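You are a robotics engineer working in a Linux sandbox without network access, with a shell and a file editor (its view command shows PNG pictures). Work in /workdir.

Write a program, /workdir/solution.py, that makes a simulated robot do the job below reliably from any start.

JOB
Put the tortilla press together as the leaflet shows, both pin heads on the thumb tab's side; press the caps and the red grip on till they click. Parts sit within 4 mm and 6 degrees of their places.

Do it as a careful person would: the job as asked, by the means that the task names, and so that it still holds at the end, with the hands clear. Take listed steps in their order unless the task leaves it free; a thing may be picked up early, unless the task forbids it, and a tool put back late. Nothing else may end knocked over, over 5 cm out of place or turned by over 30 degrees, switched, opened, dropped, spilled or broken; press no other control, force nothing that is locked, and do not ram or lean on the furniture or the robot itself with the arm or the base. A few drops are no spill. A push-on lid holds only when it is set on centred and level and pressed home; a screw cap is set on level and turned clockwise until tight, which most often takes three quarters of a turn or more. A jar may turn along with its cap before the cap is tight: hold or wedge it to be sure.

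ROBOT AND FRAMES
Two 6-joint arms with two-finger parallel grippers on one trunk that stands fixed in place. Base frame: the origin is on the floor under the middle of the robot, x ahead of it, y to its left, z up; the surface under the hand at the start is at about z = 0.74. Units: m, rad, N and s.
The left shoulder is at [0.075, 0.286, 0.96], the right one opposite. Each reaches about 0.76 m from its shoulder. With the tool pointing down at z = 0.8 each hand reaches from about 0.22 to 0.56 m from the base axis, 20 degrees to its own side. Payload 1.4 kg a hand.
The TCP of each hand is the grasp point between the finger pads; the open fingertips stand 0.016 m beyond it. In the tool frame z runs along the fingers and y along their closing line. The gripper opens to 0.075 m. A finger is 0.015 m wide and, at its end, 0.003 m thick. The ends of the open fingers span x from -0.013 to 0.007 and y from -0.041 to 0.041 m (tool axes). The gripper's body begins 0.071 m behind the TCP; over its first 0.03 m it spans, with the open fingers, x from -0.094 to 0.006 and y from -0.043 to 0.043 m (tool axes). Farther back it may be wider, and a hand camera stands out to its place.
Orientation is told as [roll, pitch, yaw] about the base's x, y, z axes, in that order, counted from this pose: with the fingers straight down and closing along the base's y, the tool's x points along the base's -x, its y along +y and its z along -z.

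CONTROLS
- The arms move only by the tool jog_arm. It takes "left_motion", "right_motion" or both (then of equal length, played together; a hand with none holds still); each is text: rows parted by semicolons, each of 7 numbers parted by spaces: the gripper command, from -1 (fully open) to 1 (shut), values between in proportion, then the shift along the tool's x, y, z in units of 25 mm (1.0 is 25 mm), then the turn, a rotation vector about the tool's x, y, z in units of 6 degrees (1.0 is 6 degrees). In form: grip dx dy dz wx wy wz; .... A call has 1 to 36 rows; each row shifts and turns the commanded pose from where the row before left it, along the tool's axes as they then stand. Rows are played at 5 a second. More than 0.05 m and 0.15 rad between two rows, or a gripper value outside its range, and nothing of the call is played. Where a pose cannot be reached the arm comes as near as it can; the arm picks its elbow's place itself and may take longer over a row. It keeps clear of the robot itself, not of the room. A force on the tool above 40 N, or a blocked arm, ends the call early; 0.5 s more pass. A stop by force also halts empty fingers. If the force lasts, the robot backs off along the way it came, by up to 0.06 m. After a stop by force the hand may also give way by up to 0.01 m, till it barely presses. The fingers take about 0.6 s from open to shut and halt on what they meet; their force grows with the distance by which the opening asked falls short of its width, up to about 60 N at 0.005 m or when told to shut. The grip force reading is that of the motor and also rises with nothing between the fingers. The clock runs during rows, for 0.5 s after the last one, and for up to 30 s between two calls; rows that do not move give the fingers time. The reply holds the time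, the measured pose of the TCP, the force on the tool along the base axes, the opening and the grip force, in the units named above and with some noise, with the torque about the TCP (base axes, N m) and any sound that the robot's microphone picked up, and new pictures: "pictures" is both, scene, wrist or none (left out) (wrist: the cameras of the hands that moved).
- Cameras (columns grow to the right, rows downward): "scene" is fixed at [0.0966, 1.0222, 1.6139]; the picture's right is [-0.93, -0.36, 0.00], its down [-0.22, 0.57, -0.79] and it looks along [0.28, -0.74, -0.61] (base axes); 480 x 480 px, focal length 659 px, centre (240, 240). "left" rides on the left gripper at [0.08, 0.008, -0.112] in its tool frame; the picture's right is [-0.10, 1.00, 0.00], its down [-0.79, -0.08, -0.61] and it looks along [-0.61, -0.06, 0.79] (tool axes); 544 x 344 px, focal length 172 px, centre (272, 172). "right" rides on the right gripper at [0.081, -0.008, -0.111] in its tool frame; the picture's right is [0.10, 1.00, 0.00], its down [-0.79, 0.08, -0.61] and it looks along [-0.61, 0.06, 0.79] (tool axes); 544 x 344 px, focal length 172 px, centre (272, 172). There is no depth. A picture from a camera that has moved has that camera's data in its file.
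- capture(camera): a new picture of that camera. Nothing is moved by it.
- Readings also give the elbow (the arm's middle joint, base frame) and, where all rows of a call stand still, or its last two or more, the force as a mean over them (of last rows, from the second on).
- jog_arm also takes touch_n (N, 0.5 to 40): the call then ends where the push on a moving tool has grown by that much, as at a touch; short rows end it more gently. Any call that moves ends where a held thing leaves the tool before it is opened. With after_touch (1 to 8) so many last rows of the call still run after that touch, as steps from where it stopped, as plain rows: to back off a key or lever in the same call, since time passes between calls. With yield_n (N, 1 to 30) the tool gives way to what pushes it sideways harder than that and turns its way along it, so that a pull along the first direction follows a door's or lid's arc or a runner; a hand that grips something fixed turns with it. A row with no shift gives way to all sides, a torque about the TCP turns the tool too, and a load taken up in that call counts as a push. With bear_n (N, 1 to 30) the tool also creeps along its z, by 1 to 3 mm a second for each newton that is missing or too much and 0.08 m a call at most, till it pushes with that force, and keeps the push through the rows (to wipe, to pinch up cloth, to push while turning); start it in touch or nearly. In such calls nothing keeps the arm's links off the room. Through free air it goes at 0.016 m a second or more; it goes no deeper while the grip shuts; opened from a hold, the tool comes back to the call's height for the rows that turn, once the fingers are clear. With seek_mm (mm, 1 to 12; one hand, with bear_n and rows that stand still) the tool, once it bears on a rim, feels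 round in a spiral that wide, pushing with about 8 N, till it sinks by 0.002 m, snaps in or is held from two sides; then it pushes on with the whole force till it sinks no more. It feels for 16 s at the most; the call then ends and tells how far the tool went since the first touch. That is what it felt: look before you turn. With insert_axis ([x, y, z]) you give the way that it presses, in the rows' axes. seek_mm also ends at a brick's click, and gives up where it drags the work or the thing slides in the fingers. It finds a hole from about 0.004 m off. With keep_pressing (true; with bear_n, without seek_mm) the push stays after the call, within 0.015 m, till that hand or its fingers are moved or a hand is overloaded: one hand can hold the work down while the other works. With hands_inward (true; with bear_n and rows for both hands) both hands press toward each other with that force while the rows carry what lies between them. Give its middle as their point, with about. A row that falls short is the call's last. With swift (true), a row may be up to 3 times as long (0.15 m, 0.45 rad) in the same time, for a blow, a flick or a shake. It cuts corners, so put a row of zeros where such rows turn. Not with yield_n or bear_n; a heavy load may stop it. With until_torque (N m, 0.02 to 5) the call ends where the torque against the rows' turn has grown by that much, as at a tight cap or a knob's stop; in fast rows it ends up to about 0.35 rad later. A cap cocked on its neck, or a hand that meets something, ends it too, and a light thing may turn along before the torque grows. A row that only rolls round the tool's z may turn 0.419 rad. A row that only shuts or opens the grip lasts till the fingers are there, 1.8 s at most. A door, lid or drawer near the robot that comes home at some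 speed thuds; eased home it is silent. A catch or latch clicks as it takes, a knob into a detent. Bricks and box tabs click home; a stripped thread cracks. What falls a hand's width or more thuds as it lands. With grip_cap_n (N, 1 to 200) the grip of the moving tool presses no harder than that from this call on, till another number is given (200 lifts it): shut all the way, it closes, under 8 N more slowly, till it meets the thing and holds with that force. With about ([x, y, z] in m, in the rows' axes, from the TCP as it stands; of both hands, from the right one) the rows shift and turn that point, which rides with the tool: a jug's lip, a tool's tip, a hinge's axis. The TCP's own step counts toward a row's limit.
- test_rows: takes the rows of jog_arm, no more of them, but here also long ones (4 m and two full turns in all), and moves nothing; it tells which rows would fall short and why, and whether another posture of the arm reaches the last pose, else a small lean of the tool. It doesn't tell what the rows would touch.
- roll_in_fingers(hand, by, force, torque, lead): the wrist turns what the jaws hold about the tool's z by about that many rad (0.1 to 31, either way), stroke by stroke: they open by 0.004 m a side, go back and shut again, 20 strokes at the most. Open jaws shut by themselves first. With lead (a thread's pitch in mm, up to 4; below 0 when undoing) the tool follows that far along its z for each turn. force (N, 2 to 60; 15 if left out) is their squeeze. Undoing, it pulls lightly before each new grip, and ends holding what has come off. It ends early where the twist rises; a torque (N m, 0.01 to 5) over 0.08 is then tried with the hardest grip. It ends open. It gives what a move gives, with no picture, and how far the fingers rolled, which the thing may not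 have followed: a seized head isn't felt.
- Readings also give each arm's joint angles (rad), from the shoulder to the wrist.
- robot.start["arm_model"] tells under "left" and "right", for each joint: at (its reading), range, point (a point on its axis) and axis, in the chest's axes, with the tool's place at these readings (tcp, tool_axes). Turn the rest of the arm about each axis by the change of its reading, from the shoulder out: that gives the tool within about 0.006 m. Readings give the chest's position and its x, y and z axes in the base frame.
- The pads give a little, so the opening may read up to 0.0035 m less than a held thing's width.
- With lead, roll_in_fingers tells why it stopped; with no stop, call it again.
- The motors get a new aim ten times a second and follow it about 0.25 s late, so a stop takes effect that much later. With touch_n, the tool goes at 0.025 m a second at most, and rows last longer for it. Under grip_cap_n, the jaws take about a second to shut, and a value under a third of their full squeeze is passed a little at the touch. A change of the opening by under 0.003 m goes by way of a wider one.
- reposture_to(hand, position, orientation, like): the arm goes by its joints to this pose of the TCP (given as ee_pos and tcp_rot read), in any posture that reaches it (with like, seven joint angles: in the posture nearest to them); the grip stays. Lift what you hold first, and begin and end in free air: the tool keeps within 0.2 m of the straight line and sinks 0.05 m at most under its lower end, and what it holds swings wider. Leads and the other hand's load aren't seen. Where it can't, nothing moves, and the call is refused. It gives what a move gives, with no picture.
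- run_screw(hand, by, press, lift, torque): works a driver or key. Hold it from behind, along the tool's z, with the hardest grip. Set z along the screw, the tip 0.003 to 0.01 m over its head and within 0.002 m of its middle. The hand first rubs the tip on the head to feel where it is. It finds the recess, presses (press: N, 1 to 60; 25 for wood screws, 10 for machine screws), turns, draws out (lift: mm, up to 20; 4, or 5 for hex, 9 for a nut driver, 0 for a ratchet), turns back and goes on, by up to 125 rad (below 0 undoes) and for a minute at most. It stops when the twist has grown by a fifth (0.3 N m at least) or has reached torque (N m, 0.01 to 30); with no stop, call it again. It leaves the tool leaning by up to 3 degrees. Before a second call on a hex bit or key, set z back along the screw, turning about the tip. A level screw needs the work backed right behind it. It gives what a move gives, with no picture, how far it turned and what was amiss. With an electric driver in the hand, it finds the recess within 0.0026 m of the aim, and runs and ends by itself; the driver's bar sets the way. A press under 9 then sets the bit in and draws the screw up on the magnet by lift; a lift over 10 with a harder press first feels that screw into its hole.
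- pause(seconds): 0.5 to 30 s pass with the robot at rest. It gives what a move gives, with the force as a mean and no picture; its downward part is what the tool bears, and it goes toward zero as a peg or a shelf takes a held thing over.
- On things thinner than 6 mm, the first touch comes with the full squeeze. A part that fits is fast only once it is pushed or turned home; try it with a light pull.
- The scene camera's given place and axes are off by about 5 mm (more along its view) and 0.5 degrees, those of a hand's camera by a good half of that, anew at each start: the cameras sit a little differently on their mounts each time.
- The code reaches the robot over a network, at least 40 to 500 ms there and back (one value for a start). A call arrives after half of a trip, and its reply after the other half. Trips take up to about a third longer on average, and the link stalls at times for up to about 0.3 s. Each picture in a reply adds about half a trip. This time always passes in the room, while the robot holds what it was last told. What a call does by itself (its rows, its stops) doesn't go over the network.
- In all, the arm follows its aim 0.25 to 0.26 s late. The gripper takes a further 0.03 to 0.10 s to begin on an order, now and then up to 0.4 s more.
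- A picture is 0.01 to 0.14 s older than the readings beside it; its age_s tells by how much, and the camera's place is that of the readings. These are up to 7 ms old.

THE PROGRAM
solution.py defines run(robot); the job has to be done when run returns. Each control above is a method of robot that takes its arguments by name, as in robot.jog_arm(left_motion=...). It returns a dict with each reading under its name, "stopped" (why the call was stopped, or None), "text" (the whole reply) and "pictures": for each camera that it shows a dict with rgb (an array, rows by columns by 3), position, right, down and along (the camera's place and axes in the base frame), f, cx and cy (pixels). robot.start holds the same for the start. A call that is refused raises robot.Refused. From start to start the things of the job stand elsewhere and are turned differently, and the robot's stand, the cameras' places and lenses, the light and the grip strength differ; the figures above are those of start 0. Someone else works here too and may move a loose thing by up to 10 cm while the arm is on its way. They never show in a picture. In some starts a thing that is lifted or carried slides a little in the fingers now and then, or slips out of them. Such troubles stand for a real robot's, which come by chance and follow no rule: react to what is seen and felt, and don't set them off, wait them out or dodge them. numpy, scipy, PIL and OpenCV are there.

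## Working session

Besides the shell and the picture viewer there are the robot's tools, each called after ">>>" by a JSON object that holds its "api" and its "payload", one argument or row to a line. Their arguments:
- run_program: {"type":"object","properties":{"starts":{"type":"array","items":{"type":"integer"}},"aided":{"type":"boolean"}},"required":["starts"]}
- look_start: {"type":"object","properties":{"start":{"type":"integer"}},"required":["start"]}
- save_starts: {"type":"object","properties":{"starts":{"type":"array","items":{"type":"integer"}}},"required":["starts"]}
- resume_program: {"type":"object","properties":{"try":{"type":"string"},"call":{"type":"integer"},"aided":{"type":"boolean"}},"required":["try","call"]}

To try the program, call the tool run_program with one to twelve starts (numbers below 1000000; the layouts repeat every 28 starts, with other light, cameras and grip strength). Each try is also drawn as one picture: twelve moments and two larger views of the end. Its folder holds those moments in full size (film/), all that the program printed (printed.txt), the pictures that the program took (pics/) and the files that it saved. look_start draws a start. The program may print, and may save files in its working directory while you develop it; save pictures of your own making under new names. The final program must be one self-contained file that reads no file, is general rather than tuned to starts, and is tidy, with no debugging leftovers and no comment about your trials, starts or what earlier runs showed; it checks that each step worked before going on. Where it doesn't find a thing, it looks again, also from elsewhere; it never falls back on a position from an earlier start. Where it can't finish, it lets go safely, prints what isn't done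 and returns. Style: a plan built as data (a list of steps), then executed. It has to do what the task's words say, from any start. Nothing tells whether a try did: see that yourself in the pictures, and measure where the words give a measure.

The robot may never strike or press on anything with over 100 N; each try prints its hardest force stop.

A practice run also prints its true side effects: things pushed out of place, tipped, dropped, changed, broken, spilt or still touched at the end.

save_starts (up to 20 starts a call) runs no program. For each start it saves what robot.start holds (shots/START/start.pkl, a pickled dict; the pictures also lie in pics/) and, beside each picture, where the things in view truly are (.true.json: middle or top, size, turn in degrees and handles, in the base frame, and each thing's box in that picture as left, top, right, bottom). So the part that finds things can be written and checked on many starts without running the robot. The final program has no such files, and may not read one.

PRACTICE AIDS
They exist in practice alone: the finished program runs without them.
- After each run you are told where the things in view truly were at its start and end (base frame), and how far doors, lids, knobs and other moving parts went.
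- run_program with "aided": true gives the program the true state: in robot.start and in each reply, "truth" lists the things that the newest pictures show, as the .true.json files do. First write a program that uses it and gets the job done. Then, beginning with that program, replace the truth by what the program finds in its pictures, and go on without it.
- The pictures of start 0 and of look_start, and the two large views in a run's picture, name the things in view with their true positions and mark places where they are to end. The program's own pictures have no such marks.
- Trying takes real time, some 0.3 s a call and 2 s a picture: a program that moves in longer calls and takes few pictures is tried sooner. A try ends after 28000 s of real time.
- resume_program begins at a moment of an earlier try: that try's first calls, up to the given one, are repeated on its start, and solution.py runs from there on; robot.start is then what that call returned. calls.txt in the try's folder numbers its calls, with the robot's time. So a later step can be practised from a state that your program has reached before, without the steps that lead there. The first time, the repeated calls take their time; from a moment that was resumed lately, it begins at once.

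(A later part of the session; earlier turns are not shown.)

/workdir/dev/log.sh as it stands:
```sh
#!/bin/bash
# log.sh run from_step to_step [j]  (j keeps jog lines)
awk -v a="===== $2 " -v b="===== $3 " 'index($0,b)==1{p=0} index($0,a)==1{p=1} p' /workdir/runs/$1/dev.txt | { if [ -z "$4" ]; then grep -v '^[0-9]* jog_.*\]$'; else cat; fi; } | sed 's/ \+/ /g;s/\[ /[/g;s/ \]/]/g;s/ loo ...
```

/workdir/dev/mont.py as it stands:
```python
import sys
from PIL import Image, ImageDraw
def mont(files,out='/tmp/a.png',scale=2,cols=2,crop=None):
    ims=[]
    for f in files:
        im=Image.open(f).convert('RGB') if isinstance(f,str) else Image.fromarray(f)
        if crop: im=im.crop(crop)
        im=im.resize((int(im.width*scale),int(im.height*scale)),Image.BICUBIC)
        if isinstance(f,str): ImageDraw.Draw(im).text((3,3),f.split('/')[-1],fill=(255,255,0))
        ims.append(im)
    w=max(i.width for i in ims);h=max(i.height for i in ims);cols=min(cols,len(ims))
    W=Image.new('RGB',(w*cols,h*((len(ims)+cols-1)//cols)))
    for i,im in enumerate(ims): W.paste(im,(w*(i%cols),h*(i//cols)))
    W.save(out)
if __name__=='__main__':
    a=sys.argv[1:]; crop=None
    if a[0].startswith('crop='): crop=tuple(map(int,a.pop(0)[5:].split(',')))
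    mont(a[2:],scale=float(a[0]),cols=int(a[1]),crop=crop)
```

>>> {"api": "run_program", "payload": {
  "starts": [7,8,9]
}}

```text
start 7: the program ran to its end; ended at 90 s after 53 calls; force stops 0; side effects: press lid is still touched; picture: runs/031_start7/film.png
truly, at the start (base frame, m): press base middle [0.499, 0.025, 0.775], turned -86.0 degrees; press lid middle [0.526, 0.339, 0.769], turned -86.0 degrees; press lever middle [0.526, 0.216, 0.767], turned -86.0 degrees; brass pin middle [0.45, -0.209, 0.757], turned -180.0 degrees; brass pin middle [0.505, -0.209, 0.757], turned -180.0 degrees; lever grip middle [0.612, -0.205, 0.759], turned -180.0 degrees; pin cap middle [0.559, -0.162, 0.757], turned 180.0 degrees; pin cap middle [0.559, -0.222, 0.757], turned 180.0 degrees; lid board middle [0.52, 0.301, 0.748], turned -86.0 degrees; pin board middle [0.525, -0.205, 0.746], turned -90.0 degrees
truly, at the end (base frame, m): press base middle [0.363, 0.003, 0.775], turned -88.0 degrees; press lid middle [0.374, -0.001, 0.817], turned -86.0 degrees; press lever middle [0.526, 0.216, 0.767], turned -86.0 degrees; brass pin middle [0.45, -0.209, 0.757], turned -180.0 degrees; brass pin middle [0.505, -0.209, 0.757], turned -180.0 degrees; lever grip middle [0.612, -0.205, 0.759], turned -180.0 degrees; pin cap middle [0.559, -0.162, 0.757], turned 180.0 degrees; pin cap middle [0.559, -0.222, 0.757], turned 180.0 degrees; pin board middle [0.525, -0.205, 0.746], turned -90.0 degrees; lid board middle [0.52, 0.301, 0.748], turned -86.0 degrees; tortilla press leaflet middle [0.804, 0.061, 0.873], turned -94.0 degrees
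0 7 calls 24s (cpu 8, fits 0); 1 21 calls 90s (cpu 9, fits 1); lay the lid into the low fork: the left hand was held back on its way
lay the lid into the low fork: the left hand was held back on its way
lay the lid into the low fork: the left hand was held back on its way
Not done 2

start 8: the program ran to its end; ended at 617 s after 486 calls; force stops 0; side effects: none; picture: runs/031_start8/film.png
truly, at the start (base frame, m): press base middle [0.498, 0.05, 0.775], turned -95.0 degrees; press lid middle [0.529, 0.34, 0.769], turned -86.0 degrees; press lever middle [0.527, 0.217, 0.767], turned -86.0 degrees; brass pin middle [0.45, -0.209, 0.757], turned -180.0 degrees; brass pin middle [0.505, -0.209, 0.757], turned -180.0 degrees; lever grip middle [0.612, -0.205, 0.759], turned -180.0 degrees; pin cap middle [0.559, -0.162, 0.757], turned 180.0 degrees; pin cap middle [0.559, -0.222, 0.757], turned 180.0 degrees; lid board middle [0.522, 0.302, 0.748], turned -86.0 degrees; pin board middle [0.525, -0.205, 0.746], turned -90.0 degrees
truly, at the end (base frame, m): press base middle [0.361, 0.02, 0.775], turned -86.0 degrees; press lid middle [0.375, 0.018, 0.773], turned -86.0 degrees; press lever middle [0.356, 0.019, 0.797], turned -86.0 degrees; brass pin middle [0.264, 0.011, 0.796], turned -176.0 degrees; brass pin middle [0.457, 0.026, 0.77], turned -176.0 degrees; lever grip middle [0.612, -0.205, 0.759], turned -180.0 degrees; pin cap middle [0.561, -0.222, 0.757], turned 0.0 degrees; pin board middle [0.526, -0.205, 0.746], turned -90.0 degrees; lid board middle [0.522, 0.302, 0.748], turned -86.0 degrees; tortilla press leaflet middle [0.783, -0.04, 0.873], turned -88.0 degrees
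0 7 calls 22s (cpu 8, fits 0); 1 26 calls 87s (cpu 10, fits 1); 2 57 calls 238s (cpu 19, fits 8); 3 116 calls 519s (cpu 34, fits 19); 4 114 calls 740s (cpu 42, fits 24); 5 50 calls 799s (cpu 50, fits 30); push the near pin through from the thumb tab's side: the near pin does not show where it was
push the near pin through from the thumb tab's side: the near pin does not show where it was
push the near pin through from the thumb tab's side: the near pin does not show where it was
Not done 6

start 9: the program ran to its end; ended at 669 s after 496 calls; force stops 0; side effects: none; picture: runs/031_start9/film.png
truly, at the start (base frame, m): press base middle [0.525, 0.09, 0.775], turned -88.0 degrees; press lid middle [0.551, 0.382, 0.769], turned -96.0 degrees; press lever middle [0.528, 0.262, 0.767], turned -96.0 degrees; brass pin middle [0.45, -0.159, 0.757], turned -180.0 degrees; brass pin middle [0.505, -0.159, 0.757], turned -180.0 degrees; lever grip middle [0.612, -0.155, 0.759], turned -180.0 degrees; pin cap middle [0.559, -0.112, 0.757], turned 180.0 degrees; pin cap middle [0.559, -0.172, 0.757], turned 180.0 degrees; lid board middle [0.538, 0.346, 0.748], turned -96.0 degrees; pin board middle [0.525, -0.155, 0.746], turned -90.0 degrees
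truly, at the end (base frame, m): press base middle [0.34, 0.053, 0.775], turned -87.0 degrees; press lid middle [0.355, 0.051, 0.773], turned -86.0 degrees; press lever middle [0.334, 0.053, 0.797], turned -87.0 degrees; brass pin middle [0.243, 0.044, 0.796], turned -176.0 degrees; brass pin middle [0.437, 0.059, 0.77], turned 3.0 degrees; lever grip middle [0.612, -0.155, 0.759], turned 180.0 degrees; pin cap middle [0.559, -0.112, 0.757], turned 179.0 degrees; pin cap middle [0.434, 0.1, 0.77], turned 4.0 degrees; pin board middle [0.525, -0.155, 0.746], turned -90.0 degrees; lid board middle [0.538, 0.346, 0.748], turned -96.0 degrees; tortilla press leaflet middle [0.789, 0.092, 0.873], turned -92.0 degrees
0 7 calls 23s (cpu 7, fits 0); 1 22 calls 90s (cpu 9, fits 1); 2 66 calls 268s (cpu 17, fits 7); 3 103 calls 554s (cpu 32, fits 19); 4 110 calls 755s (cpu 41, fits 25); 5 57 calls 827s (cpu 53, fits 33); push the near pin through from the thumb tab's side: the near pin does not show where it was
push the near pin through from the thumb tab's side: the near pin does not show where it was
push the near pin through from the thumb tab's side: the near pin does not show where it was
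Not done 6
```

```bash
cd /workdir; dev/log.sh 031_start7 2 3 j | tail -32; echo; dev/log.sh 031_start8 4 7 | tail -190
```

```text
 trim 1 calls 3.7 -> 2.9 [-0.3, 0.3, 1.4]
 35 l0.6/0.3 lid 0.67 [501.6 341.2 756] [0 0.3 4.5] x2
< steer 2.6
> steer left 1.7
36 jog_ l p[521.8 342.2 786.1] gap 36.1 F[-0.2, 0.1, 2.7]
 37 l0.8/0.3 lid 0.66 [501.6 341.1 755.9] [0 0.3 4.5] x1
 trim 1 calls 2.0 -> 1.3 [-4.6, -0.9, 2.4]
 39 l0.4/0.4 lid 0.65 [501.6 341 755.9] [0.1 0.2 4.5] x1
< steer 1.2
40 jog_ l p[521.7 343.2 785.9] gap 15.9 F[-7.0, -0.7, 1.7]
41 jog_ l p[522.1 342 786.7] gap 15.9 F[-1.7, -0.4, -0.4]
 42 l0.0/0.0 lid 0.65 H[15.9 0.2 24.9] [-179.9 -15.8 -179.7] x1
43 jog_ l p[522.6 342.1 788.1] gap 15.9 F[-1.9, 0.0, -5.2]
44 jog_ l p[520.8 342.2 839.6] gap 15.9 F[-0.8, -1.0, -7.3]
 45 l0.0/0.0 lid 0.64 H[15.9 0.2 24.9] [-179.9 -16 -179.6] x1
46 jog_ r p[504.6 -128.9 820.8] gap 75.1 F[-0.2, 0.1, 1.6]
 47 r3.5/0.4 base 0.87 [353.2 1.3 740] [0 0 1.7] x1
> enter_fork lid
48 jog_ l p[365 -9 865.7] gap 15.9 F[0.9, 1.0, -1.7]
 50 l7.1/2.0 r1.3/0.6 lid 0.65/0.87 ~[-1.8 -0.3 72.2] [-0.5 -2.8 -1.9] H[15.8 0.1 25] [-179.8 -15.5 -179.6] | B 0.47/0.88 352.8 -0.8 2.3 x3
> steer left 1.7
51 jog_ l p[367.4 -13.7 833.1] gap 15.9 F[-4.7, 6.3, -5.5] left hand out of reach, approached as far as the arm can: row 6 (row 6: the arm would meet the other arm; short by 0.004 m and 0.017 rad)
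!! 51 lay the lid into the low fork: the left hand was held back on its way
> recover
> withdraw left
52 jog_ l p[367.4 -14 834.9] gap 15.9 F[-3.5, 4.6, -5.5] left hand out of reach, approached as far as the arm can: row 1 (row 1: the arm would meet the other arm; short by 0.022 m and 0.035 rad)
!! 52 lay the lid into the low fork: the left hand was held back on its way
> recover
> withdraw left
53 jog_ l p[365.5 -11.2 839.1] gap 15.9 F[-1.6, 3.4, -8.1] left hand out of reach, approached as far as the arm can: row 2 (row 2: the arm would meet the other arm; short by 0.007 m and 0.0 rad)
!! 53 lay the lid into the low fork: the left hand was held back on its way
!! 53 Not done 2

===== 4 press the far cap on
> hand_over far cap
> park left
208 repo l p[310.9 433.9 935.9] gap 0.0 F[1.4, 1.2, 1.6]
> grasp far cap
 212 r1.3/0.9 far cap 0.84 [555.9 -169.6 757.1] [0 0 -1.5] x1
> steer right 3.5
 214 r1.4/0.4 far cap 0.81 [556 -169.8 757.1] [0 0 -0.8] x1
< steer 1.8
> steer right 1.7
 216 r1.7/0.3 far cap 0.84 [555.8 -170.4 757.1] [0 0 -1.5] x1
 trim 2 calls 4.0 -> 1.4 [-7.4, -3.3, 1.3]
 219 r0.9/0.1 far cap 0.81 [555.7 -170.6 757.1] [0 0 -1.2] x1
 trim 2 calls 2.7 -> 1.4 [3.4, 0.7, -0.7]
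 222 r0.3/0.1 far cap 0.87 [555.5 -170.6 757.2] [0 0 -1] x1
< steer 1.5
 225 r0.0/0.0 far cap 0.87 H[0 -7.6 8.7] [180 -20.1 180] x1
 227 r0.0/0.0 far cap 0.88 H[-0.6 -7.6 8.9] [180 -20.1 180] x1
 229 r2.3/0.7 far cap 0.94 H[-0.8 -7.6 9.2] [180 -20.1 180] | B 0.80 356.9 15.8 2.4 x1
> steer right 2
 231 r3.3/0.5 far cap 0.95 ~[-74.2 14.3 18] [-0.2 0.2 -0.1] H[-0.9 -7.6 9.4] [180 -20.1 180] | B 0.86 357 16 2.5 x1
< steer 1.5
 233 r1.1/0.3 far cap 0.94 ~[-73.7 14.4 7] [0 0.2 -0.4] H[-1 -7.6 9.6] [180 -20.1 180] | B 0.86 357 16 2.5 x1
> release far cap 32
> withdraw right
 237 r3.0/0.6 far cap 0.93 ~[-70.9 14 6.5] [0 0 -1.1] | B 0.80 355.7 16.3 2.5 x2
> park right
239 repo r p[300.1 -430.3 931.3] gap 32.1 F[-2.8, 2.1, -1.0]
> grasp far cap
 243 l2.5/0.1 far cap 0.98 ~[-70.8 14 6.5] [0 0 -0.1] x1
> steer left 3.5
 245 l0.6/0.2 far cap 0.99 ~[-70.8 13.9 6.5] [0 0 0.2] x1
< steer 1.1
> steer left 1.7
 247 l0.7/0.1 far cap 0.99 ~[-70.8 13.9 6.5] [0 0 0.3] x1
< steer 1.7
 250 l0.0/0.0 far cap 0.97 ~[-70.3 13.5 7.6] [-0.4 0.2 0.6] H[-11 -0.1 20.3] [-147.3 0 90] x1
 252 l0.0/0.0 far cap 0.98 ~[-72.3 14.4 62.9] [0.1 0.2 0.5] H[-11.1 -0.1 20.5] [-146.8 0 90] x1
 254 l3.5/0.6 far cap 0.97 ~[1.4 37.2 22.5] [1.2 0.2 0.1] H[-11.2 -0.2 20.6] [-146.5 0 90] | B 0.80 355.6 16.4 2.6 x1
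 257 r1.9/0.9 far pin 0.87 ~[-0.2 -1.4 -0.1] [0 0 0] | B 0.85 355.5 16.5 2.5 x1
 259 r0.8/0.2 base 0.85 [355.6 16.5 740] [0 0 2.6] x1
> push_pin far pin
> steer right 1.3
 trim 5 calls 5.4 -> 1.0 [-2.1, 0.8, -2.3]
 266 l0.9/0.2 r0.7/0.1 base 0.79/0.86 [355.6 16.5 740] [0 0 2.6] x1
< steer 1.3
> feed right inf -0.5
 269 l0.1/0.0 r0.6/0.0 base 0.80/0.87 [355.6 16.6 740] [0 0 2.6] x1
 270 l0.1/0.0 far cap 0.97 ~[1.4 37.5 20.4] [1.7 0.3 0.1] H[-11.2 -0.2 20.8] [-146.1 0 90] | B 0.79 355.6 16.6 2.6 x1
> steer left 1.8
 272 l1.0/0.2 far cap 0.85 ~[0.9 20.7 1.5] [-0.5 -0.1 0.2] H[-11.2 -0.2 20.6] [-146.3 0 90] | B 0.85 355.6 16.6 2.6 x1
 trim 4 calls 3.3 -> 1.3 [1.1, -0.3, -2.3]
 277 l1.2/0.3 far cap 0.99 ~[-1.6 25 -0.4] [0 0 0.2] H[-11.2 -0.2 20.6] [-146.2 0 90] | B 0.85 355.6 16.6 2.6 x1
 trim 5 calls 2.2 -> 1.2 [-0.9, 0.0, 1.7]
 283 l0.8/0.1 far cap 0.99 ~[-1.6 24.7 -0.3] [0.2 0 -0.1] H[-11.2 -0.3 20.7] [-146.2 0 90] | B 0.86 355.6 16.6 2.6 x1
< steer 2.0
> feed left 13.5 4
 286 l0.5/0.1 far cap 0.89 ~[-4.5 21.8 -4] [0.3 0.7 0.1] H[-11.2 -0.3 20.6] [-146.2 0 90] | B 0.86 355.6 16.6 2.6 x1
 289 l0.6/0.1 far cap 0.84 ~[-2.3 17.3 0.2] [0 -0.1 -0.3] H[-11.2 -0.3 20.6] [-146.3 0 90] | B 0.84 355.6 16.6 2.6 x1
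 292 l0.3/0.1 far cap 0.97 ~[-1.3 11.8 1.9] [0 0 0] H[-11.2 -0.3 20.6] [-146.2 0 90] | B 0.82 355.6 16.6 2.6 x1
 295 l0.4/0.1 far cap 0.97 ~[0.1 8.6 -0.1] [-0.1 -0.1 0] H[-11.3 -0.3 20.6] [-146.2 0 90] | B 0.82 355.7 16.6 2.6 x1
 298 l0.5/0.1 far cap 0.98 ~[-1.4 4.6 -2.3] [0.3 0.1 -0.1] H[-11.3 -0.3 20.7] [-146.1 0 90] | B 0.82 355.7 16.6 2.6 x1
 300 l0.4/0.1 far cap 0.97 ~[-0.9 4.6 -1.8] [0.4 0.1 -0.1] H[-11.3 -0.3 20.7] [-146.1 0 90] | B 0.81 355.6 16.6 2.6 x1
> press_home far cap
310 jog_ l p[454.8 67.5 786.9] gap 16.2 F[-0.1, 3.9, -5.8] heard: snap
> release far cap 36 base
> withdraw left
> withdraw right
 319 l4.4/0.8 far cap 0.94 ~[-0.1 2 -0.1] [0 0 0] | B 0.77 355.7 16.8 2.8 x1
== saved 5 call 320
===== 5 lay the lever into the tall fork
> grasp lever
 323 l1.5/0.2 lever 0.88 [429.8 214.5 766.8] [-0.1 -0.1 3.5] x1
> steer left 3.5
 325 l0.7/0.1 lever 0.85 [429.9 214.5 766.8] [-0.1 -0.1 3.5] x1
< steer 2.8
> steer left 1.7
 327 l1.6/0.2 lever 0.81 [429.8 214.4 766.8] [0 -0.1 3.5] x1
< steer 0.9
 330 l0.0/0.0 lever 0.80 H[64.9 -0.2 -5.7] [-180 -12.1 179.9] x1
 333 l0.0/0.0 lever 0.68 H[65.4 -0.2 -3.4] [-180 -11.3 179.9] x2
 335 r5.0/1.0 base 0.88 [356 17.4 740] [0 0 3.2] x1
> enter_fork lever
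 338 l1.4/0.5 r0.7/0.3 lever 0.73/0.71 ~[0.8 -0.3 66.4] [0.3 -0.1 -0.4] H[65.2 -0.1 -3] [-179.9 -11.2 179.9] | B 0.70/0.85 356 17.5 3.2 x2
> steer left 1.7
 341 l1.3/0.4 r0.5/0.2 lever 0.73/0.79 ~[2 0.3 39.3] [9.2 -0.6 0.1] H[65.2 -0.2 -2.9] [-180 -11.2 179.9] | B 0.71/0.85 356 17.4 3.3 x1
 trim 5 calls 3.9 -> 1.1 [1.3, -0.3, -3.6]
 348 l0.8/0.3 r0.3/0.1 lever 0.76/0.80 ~[-0.8 3.7 37.8] [10 -0.1 -0.2] H[65.3 -0.2 -3] [179.9 -11.3 179.9] | B 0.71/0.85 356 17.4 3.3 x1
< steer 1.1
 351 l1.4/0.3 r0.1/0.1 lever 0.76/0.83 ~[1.7 0 26.2] [9.5 -0.5 -0.5] H[65.3 -0.2 -2.9] [179.8 -11.3 179.9] | B 0.72/0.82 356 17.4 3.3 x1
 354 l0.8/0.3 r0.1/0.0 lever 0.75/0.80 ~[-1.7 -1 20.9] [10.5 0.4 0] H[65.3 -0.2 -2.9] [179.7 -11.3 179.9] | B 0.73/0.82 356 17.4 3.3 x1
 357 l1.5/0.4 r0.5/0.1 lever 0.72/0.80 ~[-2.1 -0.3 11.8] [0.4 0.5 -0.5] H[65.3 -0.2 -2.9] [179.7 -11.3 179.9] | B 0.73/0.84 355.9 17.6 3.4 x1
> line_up lever
 360 l1.0/0.1 r0.2/0.1 lever 0.68/0.86 ~[0.5 -0.2 0.6] [0.1 -0.2 0.2] H[65.3 -0.2 -2.9] [179.7 -11.3 179.9] | B 0.76/0.84 355.9 17.6 3.4 x1
 364 l0.2/0.1 r0.1/0.0 lever 0.69/0.87 ~[0.6 -0.2 0.6] [0.2 -0.2 0.2] H[65.3 -0.2 -2.9] [179.7 -11.3 179.9] | B 0.76/0.84 356 17.6 3.4 x1
> release lever 36 base
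> withdraw left
 369 l1.1/0.3 r0.3/0.1 lever 0.74/0.84 ~[0.2 -0.1 0.4] [0 0 0.4] | B 0.77/0.82 355.9 17.6 3.4 x1
== saved 6 call 370
===== 6 push the near pin through from the thumb tab's side
> grasp near pin
 373 r3.6/0.3 near pin 0.65 [443.9 -252 756.6] [0 0 -0.5] x2
> steer right 3.5
 375 r1.9/0.4 near pin 0.68 [443.8 -252.3 756.7] [0 0 -0.5] x1
< steer 3.3
> steer right 1.7
 377 r1.3/0.3 near pin 0.73 [443.7 -252.4 756.7] [0 0 -0.4] x1
< steer 1.6
 380 r0.0/0.0 near pin 0.75 H[24 0 -1.6] [157 0 -90] x1
 382 r0.0/0.0 near pin 0.80 H[23.2 0 -1.3] [157.9 0 -90] x1
 385 l0.5/0.3 base 0.70 [356.8 21.1 740] [0 0 3.6] x3
 388 l1.0/0.1 r0.9/0.4 near pin 0.95/0.87 ~[0 -91.5 14.3] [-4.5 0.2 -0.2] H[23.2 0.1 -2.1] [154.3 0 -89.9] | B 0.71/0.84 356.3 20.7 3.8 x1
> steer right 1.8
 391 l0.2/0.1 r0.4/0.2 near pin 0.95/0.88 ~[-0.2 -85.9 0.8] [-0.1 0 -0.4] H[23.1 0.1 -2] [154.3 0 -89.9] | B 0.72/0.84 356.3 20.7 3.8 x1
< steer 1.3
> feed right 75 37
 395 l0.2/0.2 r0.5/0.1 near pin 0.94/0.86 ~[1.7 -81.7 0.9] [0.5 -0.7 0.3] H[23 0.1 -1.8] [154.4 0.1 -89.9] | B 0.74/0.85 356.3 20.7 3.8 x1
 399 l0.1/0.1 r0.5/0.1 near pin 0.93/0.85 ~[1.4 -79.7 1.4] [0 -0.6 -0.4] H[23 0.1 -1.8] [154.3 0.1 -89.9] | B 0.74/0.85 356.3 20.7 3.8 x1
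 403 l0.3/0.1 r0.5/0.0 near pin 0.94/0.85 ~[-0.4 -74.3 -0.7] [0.1 0 0.1] H[23 0.1 -1.7] [154.3 0.1 -89.9] | B 0.76/0.85 356.2 20.6 3.8 x1
 407 l0.1/0.1 r0.8/0.1 near pin 0.94/0.87 ~[-0.1 -69.8 -0.4] [-0.5 -0.3 -0.2] H[22.9 0.1 -1.7] [154.2 0.1 -89.9] | B 0.73/0.82 356.2 20.6 3.8 x1
 411 l0.5/0.1 r0.4/0.1 near pin 0.91/0.86 ~[0.4 -56.5 -1.2] [-0.2 -0.1 0.1] H[23 0.1 -1.8] [154.1 0.1 -89.9] | B 0.75/0.82 356.1 20.6 3.7 x1
 415 l0.2/0.1 r0.5/0.1 near pin 0.88/0.85 ~[0.4 -43.5 -1.3] [-0.3 0 0] H[23.1 0.1 -2] [154.1 0.1 -89.9] | B 0.73/0.79 356.1 20.6 3.7 x1
 419 l0.2/0.0 r0.5/0.1 near pin 0.51/0.85 ~[0.2 -38.4 -1.2] [-0.4 0 -0.2] H[23.2 0.1 -2.1] [154 0.1 -89.9] | B 0.75/0.81 356.2 20.5 3.8 x2
 422 l0.3/0.1 r0.8/0.0 near pin 0.49/0.86 ~[-0.1 -36.8 -0.8] [-0.2 0 -0.1] H[23.3 0.1 -2.3] [153.9 0.1 -89.9] | B 0.74/0.80 356.2 20.5 3.8 x1
> release near pin 34 base
 427 l1.1/0.2 r2.9/0.3 near pin 0.71/0.74 ~[0.2 -37.1 -0.9] [-0.3 0 -0.1] | B 0.71/0.83 356.3 21.7 3.7 x2
> push_pin near pin
> steer right 1.3
 431 l0.2/0.0 r0.8/0.2 near pin 0.74/- ~[0.3 -37.1 -1.1] [-0.4 0 -0.1] | B 0.71/0.81 356.3 21.7 3.7 x1
 trim 2 calls 4.6 -> 1.2 [-1.1, 0.3, -3.1]
 435 l0.1/0.0 r0.5/0.1 near pin 0.75/- ~[0.4 -37.2 -1.3] [-0.4 0 -0.2] | B 0.72/0.79 356.4 21.7 3.7 x1
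< steer 0.9
> feed right inf -0.5
 439 l0.0/0.0 r0.5/0.1 near pin 0.72/- ~[0.3 -30.8 -0.7] [-0.2 0 -0.1] | B 0.75/0.82 356.3 21.7 3.8 x1
 443 l0.0/0.0 r0.9/0.2 near pin 0.73/- ~[0.3 -19 -0.9] [-0.1 0 0] | B 0.73/0.83 356.4 21.7 3.7 x2
 447 l0.0/0.0 r0.3/0.3 near pin 0.48/- ~[0.4 -6.5 -0.6] [-0.1 0 -0.1] | B 0.76/0.82 356.4 21.6 3.7 x3
 451 l0.1/0.1 r0.2/0.1 near pin 0.21/- ~[0.1 -1.8 0] [0 0 0] | B 0.77/0.83 356.3 21.4 3.8 x3
!! 451 push the near pin through from the thumb tab's side: the near pin does not show where it was
> recover
> withdraw left
> withdraw right
 458 l0.4/0.3 base 0.64 [356.3 21.5 740] [0.1 0.1 3.8] x2
 461 r0.9/0.3 near pin 0.84 ~[0.2 -1.2 -0.1] [0 0 0] | B 0.83 356.4 21.5 3.8 x1
 463 r0.9/0.2 base 0.83 [356.3 21.6 740] [0.1 0.1 3.9] x1
> push_pin near pin
> steer right 1.3
 trim 4 calls 4.7 -> 1.3 [2.7, 1.9, -2.2]
 469 l3.1/2.2 r1.0/0.2 near pin 0.26/- ~[0.1 -1.6 0.1] [0 0 0] | B 0.70/0.85 356.3 21.4 3.9 x1
!! 469 push the near pin through from the thumb tab's side: the near pin does not show where it was
> recover
> withdraw left
> withdraw right
 476 l1.7/0.4 base 0.72 [356.2 21.4 740] [0.1 0.1 3.9] x1
 479 r1.5/0.2 near pin 0.82 ~[0 -1.8 0.2] [0 0 0] | B 0.84 356.3 21.4 4 x1
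 481 r0.9/0.2 base 0.83 [356.2 21.4 740] [0.1 0.1 4] x1
> push_pin near pin
> steer right 1.3
 trim 3 calls 4.9 -> 0.6 [-1.1, 0.8, -3.2]
 486 l1.0/0.5 r0.7/0.1 near pin 0.28/- ~[-0.1 -2 0.4] [0 0 0] | B 0.73/0.82 356.3 21.4 4 x1
!! 486 push the near pin through from the thumb tab's side: the near pin does not show where it was
!! 486 Not done 6
```

```bash
cd /workdir && python3 dev/mont.py 1 2 runs/031_start8/ov/0419_left.jpg runs/031_start8/ov/0451_left.jpg runs/031_start8/ov/0461_right.jpg runs/031_start8/ov/0300_left.jpg; dev/log.sh 031_start9 4 7 | tail -150 | cut -c1-170 | grep -v "^> steer\|^< steer"
```

```text
> withdraw right
 223 r1.1/0.3 far cap 0.95 ~[-77 13 6.4] [0 0 -1.6] | B 0.77 353.5 47 2.8 x1
> park right
225 repo r p[294.1 -420.6 931.1] gap 32.2 F[-1.0, 0.9, -0.1]
> grasp far cap
 229 l2.6/0.1 far cap 0.98 ~[-76.8 12.2 6.4] [0 0 -0.7] x1
 231 l0.8/0.2 far cap 0.97 ~[-76.8 12.2 6.4] [0 0 -0.5] x1
 233 l0.5/0.1 far cap 0.99 ~[-76.8 12.1 6.4] [0 0 -0.3] x1
 trim 3 calls 2.1 -> 1.1 [-3.4, 3.8, 4.9]
 237 l0.6/0.1 far cap 0.99 ~[-76.8 12.1 6.4] [0 0 -0.3] x1
 240 l0.0/0.0 far cap 0.99 ~[-80.9 10.7 6.4] [0 0.7 -0.4] H[-10 0 20] [-147 0 90] x1
 242 l0.0/0.0 far cap 0.99 H[-10 0 20.2] [-146.6 0 90] x1
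 244 l2.2/0.8 far cap 0.99 ~[-0.8 38.4 21.2] [0.5 0.3 1] H[-10 0 20.2] [-146.5 0 90] | B 0.77 353.3 46.8 2.6 x2
 247 r1.6/0.5 far pin 0.89 ~[0.1 0.1 0] [0 0 0] | B 0.84 353.2 47 2.5 x1
 249 r0.9/0.2 base 0.91 [353.2 47 739.9] [0 0 2.5] x1
> push_pin far pin
 252 l0.6/0.1 r0.4/0.1 base 0.80/0.88 [353.3 47 739.9] [0 0 2.5] x1
> feed right inf -0.5
 256 l0.2/0.1 r0.3/0.0 base 0.82/0.89 [353.2 47 739.9] [0 0 2.5] x1
 259 l0.1/0.0 r0.6/0.0 base 0.81/0.89 [353.2 46.8 739.9] [0 0 2.5] x1
 260 l0.0/0.0 far cap 0.99 ~[-2 39.3 19.3] [0.8 0.6 1.2] H[-10.1 0 20.3] [-146.4 0 90] | B 0.82 353.2 46.8 2.5 x1
 262 l0.4/0.1 far cap 0.86 ~[1.1 23.7 2.1] [-0.3 -0.2 -0.2] H[-10.1 0 20.2] [-146.6 0 90] | B 0.84 353.2 46.8 2.5 x1
 trim 3 calls 2.4 -> 1.1 [0.6, 1.0, 0.7]
 266 l0.7/0.0 far cap 0.99 ~[-0.7 21.4 -0.6] [-0.1 0.1 -0.3] H[-10 0 20.2] [-146.6 0 90] | B 0.84 353.2 46.8 2.5 x1
 trim 2 calls 2.3 -> 1.7 [1.4, -0.6, -1.2]
 269 l0.7/0.1 far cap 0.98 ~[-2.3 23.6 -1.3] [0.1 0.3 -0.1] H[-10 0 20.1] [-146.7 0 90] | B 0.84 353.2 46.8 2.5 x1
> feed left 13.5 4
 272 l0.1/0.1 far cap 0.89 ~[0.1 21.1 0.4] [0.1 0 0.1] H[-10 0 20.1] [-146.7 0 90] | B 0.84 353.2 46.8 2.5 x1
 275 l0.6/0.1 far cap 0.98 ~[0.2 16.4 0.9] [-0.1 -0.3 -0.3] H[-10 0 20.1] [-146.8 0 90] | B 0.84 353.2 46.8 2.5 x1
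 278 l0.1/0.1 far cap 0.97 ~[-2.2 10.8 -0.5] [-0.2 0.2 -0.3] H[-10 0 20] [-146.8 0 90] | B 0.84 353.2 46.8 2.5 x1
 281 l0.7/0.2 far cap 0.89 ~[-2 10.7 -1.3] [0.5 0.4 0.2] H[-10 0 20] [-146.9 0 90] | B 0.81 353.2 46.7 2.5 x1
 284 l0.2/0.3 far cap 0.99 ~[-2.4 10.7 -3.1] [0.1 0 0.1] H[-10 0 20] [-146.8 0 90] | B 0.83 353.2 46.7 2.5 x1
 287 l0.2/0.2 far cap 0.97 ~[-2.2 10.5 -0.5] [0.7 0.8 0] H[-10 0 20] [-146.9 0 90] | B 0.83 353.2 46.7 2.5 x1
 290 l0.2/0.1 far cap 0.99 ~[0 7.3 0.9] [-0.2 0.5 -0.2] H[-10 0 20] [-146.9 0 90] | B 0.82 353.2 46.7 2.5 x1
 292 l0.2/0.0 far cap 0.99 ~[-0.1 2.7 0.5] [-0.5 0 -0.5] H[-10 0 20] [-146.9 0 90] | B 0.81 353.2 46.7 2.5 x1
> press_home far cap
297 jog_ r p[435.4 -1.4 775.7] gap 5.0 F[4.2, -3.0, -2.0] heard: snap
> release far cap 36 base
> withdraw left
> withdraw right
 307 l2.1/0.4 far cap 0.91 ~[0 2.2 -0.1] [0 0 0] | B 0.79 353.2 46.8 2.7 x1
== saved 5 call 308
===== 5 lay the lever into the tall fork
> grasp lever
> park right
310 repo r p[298.2 -421.3 932.4] gap 5.0 F[0.2, -1.1, 1.3]
 313 find l0.1/0.0 lever True [453.5 268.4 767] [0 0 -7.1] x7
 316 l2.9/0.3 lever 0.85 [452.2 267 767.1] [0.1 0 -7.4] x1
 318 l0.6/0.7 lever 0.82 [452.1 266.7 767.1] [0.2 0 -7.4] x1
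 320 l0.3/0.1 lever 0.77 [452.1 266.7 767.1] [0.2 0 -7.4] x2
 323 l0.0/0.0 lever 0.79 H[66.3 -0.1 -4.9] [-180 -12.1 180] x1
 326 l0.0/0.0 lever 0.64 H[66.3 -0.2 -4.9] [-180 -12.4 180] x2
 328 r1.4/0.4 base 0.87 [352.3 47.7 740] [0 0 2.8] x1
> enter_fork lever
 331 l0.8/1.2 r0.5/0.2 lever 0.72/0.73 ~[0.4 -0.9 68.2] [0.8 -0.1 0.8] H[66.2 -0.2 -4.6] [-179.9 -12.1 180] | B 0.71/0.86 352.3 47.7 2.8 x2
 334 l2.3/0.7 r0.5/0.1 lever 0.73/0.79 ~[-0.3 4.2 35.9] [8.9 -0.5 0.3] H[66.2 -0.2 -4.6] [-179.9 -12.2 180] | B 0.76/0.86 352.3 47.4 2.8 x1
 trim 2 calls 2.3 -> 1.3 [-3.2, 4.2, -1.0]
 338 l0.9/0.2 r0.5/0.1 lever 0.74/0.80 ~[1.2 1.6 38.1] [9.9 -0.2 -0.2] H[66.2 -0.2 -4.6] [179.9 -12.2 180] | B 0.75/0.85 352.3 47.4 2.8 x1
 341 l0.9/0.2 r0.1/0.0 lever 0.74/0.81 ~[0.1 2.2 24.8] [9.5 -0.2 -0.2] H[66.2 -0.2 -4.6] [179.8 -12.2 180] | B 0.73/0.86 352.3 47.4 2.8 x1
 344 l0.8/0.2 r0.1/0.0 lever 0.69/0.84 ~[-0.6 -1.2 20.4] [10.6 0.3 0.2] H[66.2 -0.2 -4.6] [179.7 -12.1 180] | B 0.74/0.85 352.3 47.4 2.9 x2
 347 l1.6/0.4 r0.5/0.1 lever 0.64/0.86 ~[-0.9 -0.6 14.5] [0.7 -0.2 -0.7] H[66.2 -0.2 -4.6] [179.7 -12.2 180] | B 0.70/0.86 352.3 47.2 2.9 x2
> line_up lever
 350 l0.4/0.1 r0.2/0.2 lever 0.64/0.85 ~[0.3 0.1 0.5] [-0.3 0 0] H[66.2 -0.2 -4.5] [179.7 -12.1 180] | B 0.77/0.85 352.3 47.2 2.9 x1
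 354 l0.6/0.1 r0.3/0.0 lever 0.64/0.85 ~[0.7 0 0.5] [-0.4 0 0] H[66.2 -0.2 -4.5] [179.7 -12.1 -180] | B 0.74/0.83 352.3 47.2 2.9 x1
 trim 3 calls 0.7 -> 0.6 [3.0, -1.9, -2.2]
 359 l0.9/0.1 r0.1/0.0 lever 0.64/0.86 ~[0.6 -0.3 0.6] [-0.5 0 0.1] H[66.2 -0.1 -4.5] [179.6 -12.1 -180] | B 0.74/0.83 352.3 47.2 2.9 x1
> release lever 36 base
> withdraw left
 364 l0.5/0.3 r0.3/0.1 lever 0.77/0.85 ~[0.6 0 0.5] [-0.5 0 0.2] | B 0.82/0.85 352.3 47.3 2.9 x1
== saved 6 call 365
===== 6 push the near pin through from the thumb tab's side
> grasp near pin
 368 r3.5/0.1 near pin 0.68 [459.9 -210.4 756.6] [-0.1 0 -2.1] x2
 370 r1.2/0.1 near pin 0.65 [460 -210.7 756.7] [0 0 -2] x1
 372 r1.6/0.3 near pin 0.78 [459.8 -210.9 756.7] [0 0 -1.9] x1
 375 r0.0/0.0 near pin 0.75 H[24 0.1 -0.5] [156.4 0 -90] x1
 377 r0.0/0.0 near pin 0.81 H[23.9 0 -0.9] [156.1 0 -90] x1
 380 l2.3/0.5 base 0.76 [352.6 47.3 740] [-0.1 0 3] x2
 383 l0.3/0.4 r2.5/0.3 near pin 0.74/0.88 ~[0.1 -96.1 17.2] [-2.2 0 -0.1] H[23.9 0 -1.5] [154.3 0 -90] | B 0.84/0.81 352.4 47.4 2.9 x2
 386 l0.2/0.1 r0.1/0.4 near pin 0.95/0.88 ~[-0.8 -85.2 0.9] [-0.3 0.2 -0.1] H[23.9 0 -1.4] [154.6 0 -90] | B 0.81/0.83 352.4 47.4 2.9 x1
> feed right 75 37
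 390 l0.2/0.1 r0.3/0.1 near pin 0.96/0.89 ~[0.2 -83.2 1] [0.4 -0.3 0] H[23.8 0 -1.3] [154.8 0 -90] | B 0.85/0.84 352.4 47.4 2.9 x1
 394 l0.3/0.1 r0.5/0.1 near pin 0.95/0.88 ~[0.3 -80.3 1.3] [0.4 -0.2 0.1] H[23.8 0 -1.2] [154.9 0 -90] | B 0.84/0.85 352.4 47.5 2.9 x1
 398 l0.7/0.3 r0.2/0.2 near pin 0.96/0.87 ~[0.9 -75.2 -0.8] [-0.4 -0.2 -0.1] H[23.8 0 -1.3] [154.9 0 -90] | B 0.75/0.83 352.4 47.3 3 x2
 402 l0.2/0.3 r0.2/0.1 near pin 0.94/0.87 ~[0 -72.3 -0.3] [0 0.1 0.1] H[23.8 0 -1.4] [154.8 0 -90] | B 0.76/0.83 352.4 47.3 3 x1
 406 l0.4/0.2 r0.3/0.1 near pin 0.94/0.85 ~[0.1 -70.8 0] [0.2 -0.1 0.1] H[23.8 0 -1.3] [154.8 0 -90] | B 0.84/0.81 352.3 47.5 3 x1
 410 l0.1/0.1 r0.2/0.0 near pin 0.94/0.85 ~[0.2 -58.9 -0.5] [0 0.1 -0.2] H[23.9 0 -1.4] [154.8 0 -90] | B 0.81/0.83 352.3 47.4 2.9 x1
 414 l0.1/0.0 r0.3/0.1 near pin 0.82/0.89 ~[0.3 -47 -0.6] [-0.1 0.1 0] H[24 -0.1 -1.7] [154.7 0 -90] | B 0.81/0.82 352.4 47.3 2.9 x1
 418 l0.1/0.1 r0.4/0.1 near pin 0.55/0.87 ~[0.4 -38.3 -0.9] [-0.3 0 -0.3] H[24.1 -0.1 -1.9] [154.6 0 -90] | B 0.79/0.80 352.4 47.3 2.8 x2
 422 l0.1/0.1 r0.7/0.1 near pin 0.56/0.86 ~[0.5 -37.6 -0.8] [-0.2 -0.1 -0.1] H[24.2 -0.1 -2.1] [154.5 0 -90] | B 0.81/0.80 352.4 47.3 2.8 x1
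 426 l0.2/0.2 r0.7/0.3 near pin 0.52/0.86 ~[0.3 -35.8 -0.6] [0.2 -0.2 0] H[24.4 -0.1 -2.4] [154.3 0 -90] | B 0.74/0.78 352.4 47.3 2.8 x2
 428 l0.1/0.0 r0.1/0.0 near pin 0.53/0.86 ~[0.3 -35.8 -0.6] [0.1 -0.2 -0.1] H[24.4 -0.1 -2.6] [154.2 0 -90] | B 0.76/0.80 352.4 47.3 2.9 x1
> release near pin 34 base
 433 l0.3/0.3 r3.8/0.4 near pin 0.81/0.74 ~[-0.1 -35.6 -0.4] [-0.1 0 0] | B 0.82/0.81 352.3 47.8 2.7 x2
> push_pin near pin
 437 l0.1/0.1 r0.6/0.3 near pin 0.83/- ~[-0.1 -35.7 -0.5] [-0.1 0 0] | B 0.81/0.81 352.3 47.8 2.7 x1
 trim 4 calls 5.8 -> 0.5 [-1.3, 0.6, 2.2]
 443 l0.3/0.0 r1.1/0.2 near pin 0.84/- ~[-0.1 -35.8 -0.5] [-0.1 0 0] | B 0.78/0.80 352.3 47.8 2.7 x1
 trim 1 calls 1.9 -> 0.6 [1.7, 1.2, -3.6]
 446 l0.0/0.0 r0.8/0.1 near pin 0.85/- ~[-0.1 -35.8 -0.5] [-0.1 0 0] | B 0.78/0.82 352.3 47.8 2.7 x1
> feed right inf -0.5
 450 l0.1/0.0 r1.2/0.1 near pin 0.83/- ~[0.1 -34.2 -0.2] [0 0 0] | B 0.80/0.80 352.3 47.8 2.8 x1
 454 l0.0/0.0 r0.3/0.3 near pin 0.82/- ~[0.1 -24 -0.3] [0 0 0] | B 0.79/0.79 352.3 47.7 2.7 x1
 458 l0.1/0.0 r0.6/0.0 near pin 0.71/- ~[0.1 -15.1 0] [0 0 0] | B 0.83/0.80 352.4 47.7 2.7 x2
 462 l0.1/0.0 r0.6/0.1 near pin 0.28/- ~[0.1 -4.5 0] [0 0 0] | B 0.81/0.82 352.4 47.8 2.7 x3
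!! 462 push the near pin through from the thumb tab's side: the near pin does not show where it was
> recover
> withdraw left
> withdraw right
 469 l1.0/1.1 base 0.62 [352.4 47.7 739.9] [0 0 2.7] x2
 472 r1.1/0.2 near pin 0.82 ~[0.2 -3.8 0] [0 0 0] | B 0.84 352.4 47.7 2.7 x1
 474 r0.9/0.1 base 0.80 [352.4 47.7 739.9] [0 0 2.7] x1
> push_pin near pin
 trim 5 calls 5.6 -> 0.7 [2.1, 2.5, -2.3]
 481 l1.2/0.6 r0.7/0.1 near pin 0.27/- ~[0.3 -4.3 0.1] [0 0 -0.1] | B 0.55/0.82 352.4 47.7 2.7 x3
!! 481 push the near pin through from the thumb tab's side: the near pin does not show where it was
> recover
> withdraw left
> withdraw right
 488 l0.4/0.4 base 0.63 [352.4 47.7 739.9] [0 0 2.7] x1
 491 r0.9/0.1 near pin 0.81 ~[0.3 -3.7 0.2] [0 0 -0.1] | B 0.85 352.4 47.7 2.7 x1
 493 r1.3/0.2 base 0.80 [352.4 47.6 740] [0 0 2.8] x1
> push_pin near pin
 496 l0.5/0.2 r0.4/0.1 near pin 0.27/- ~[0.4 -4.4 0.3] [0 0 -0.1] | B 0.63/0.83 352.4 47.6 2.8 x1
!! 496 push the near pin through from the thumb tab's side: the near pin does not show where it was
!! 496 Not done 6
```

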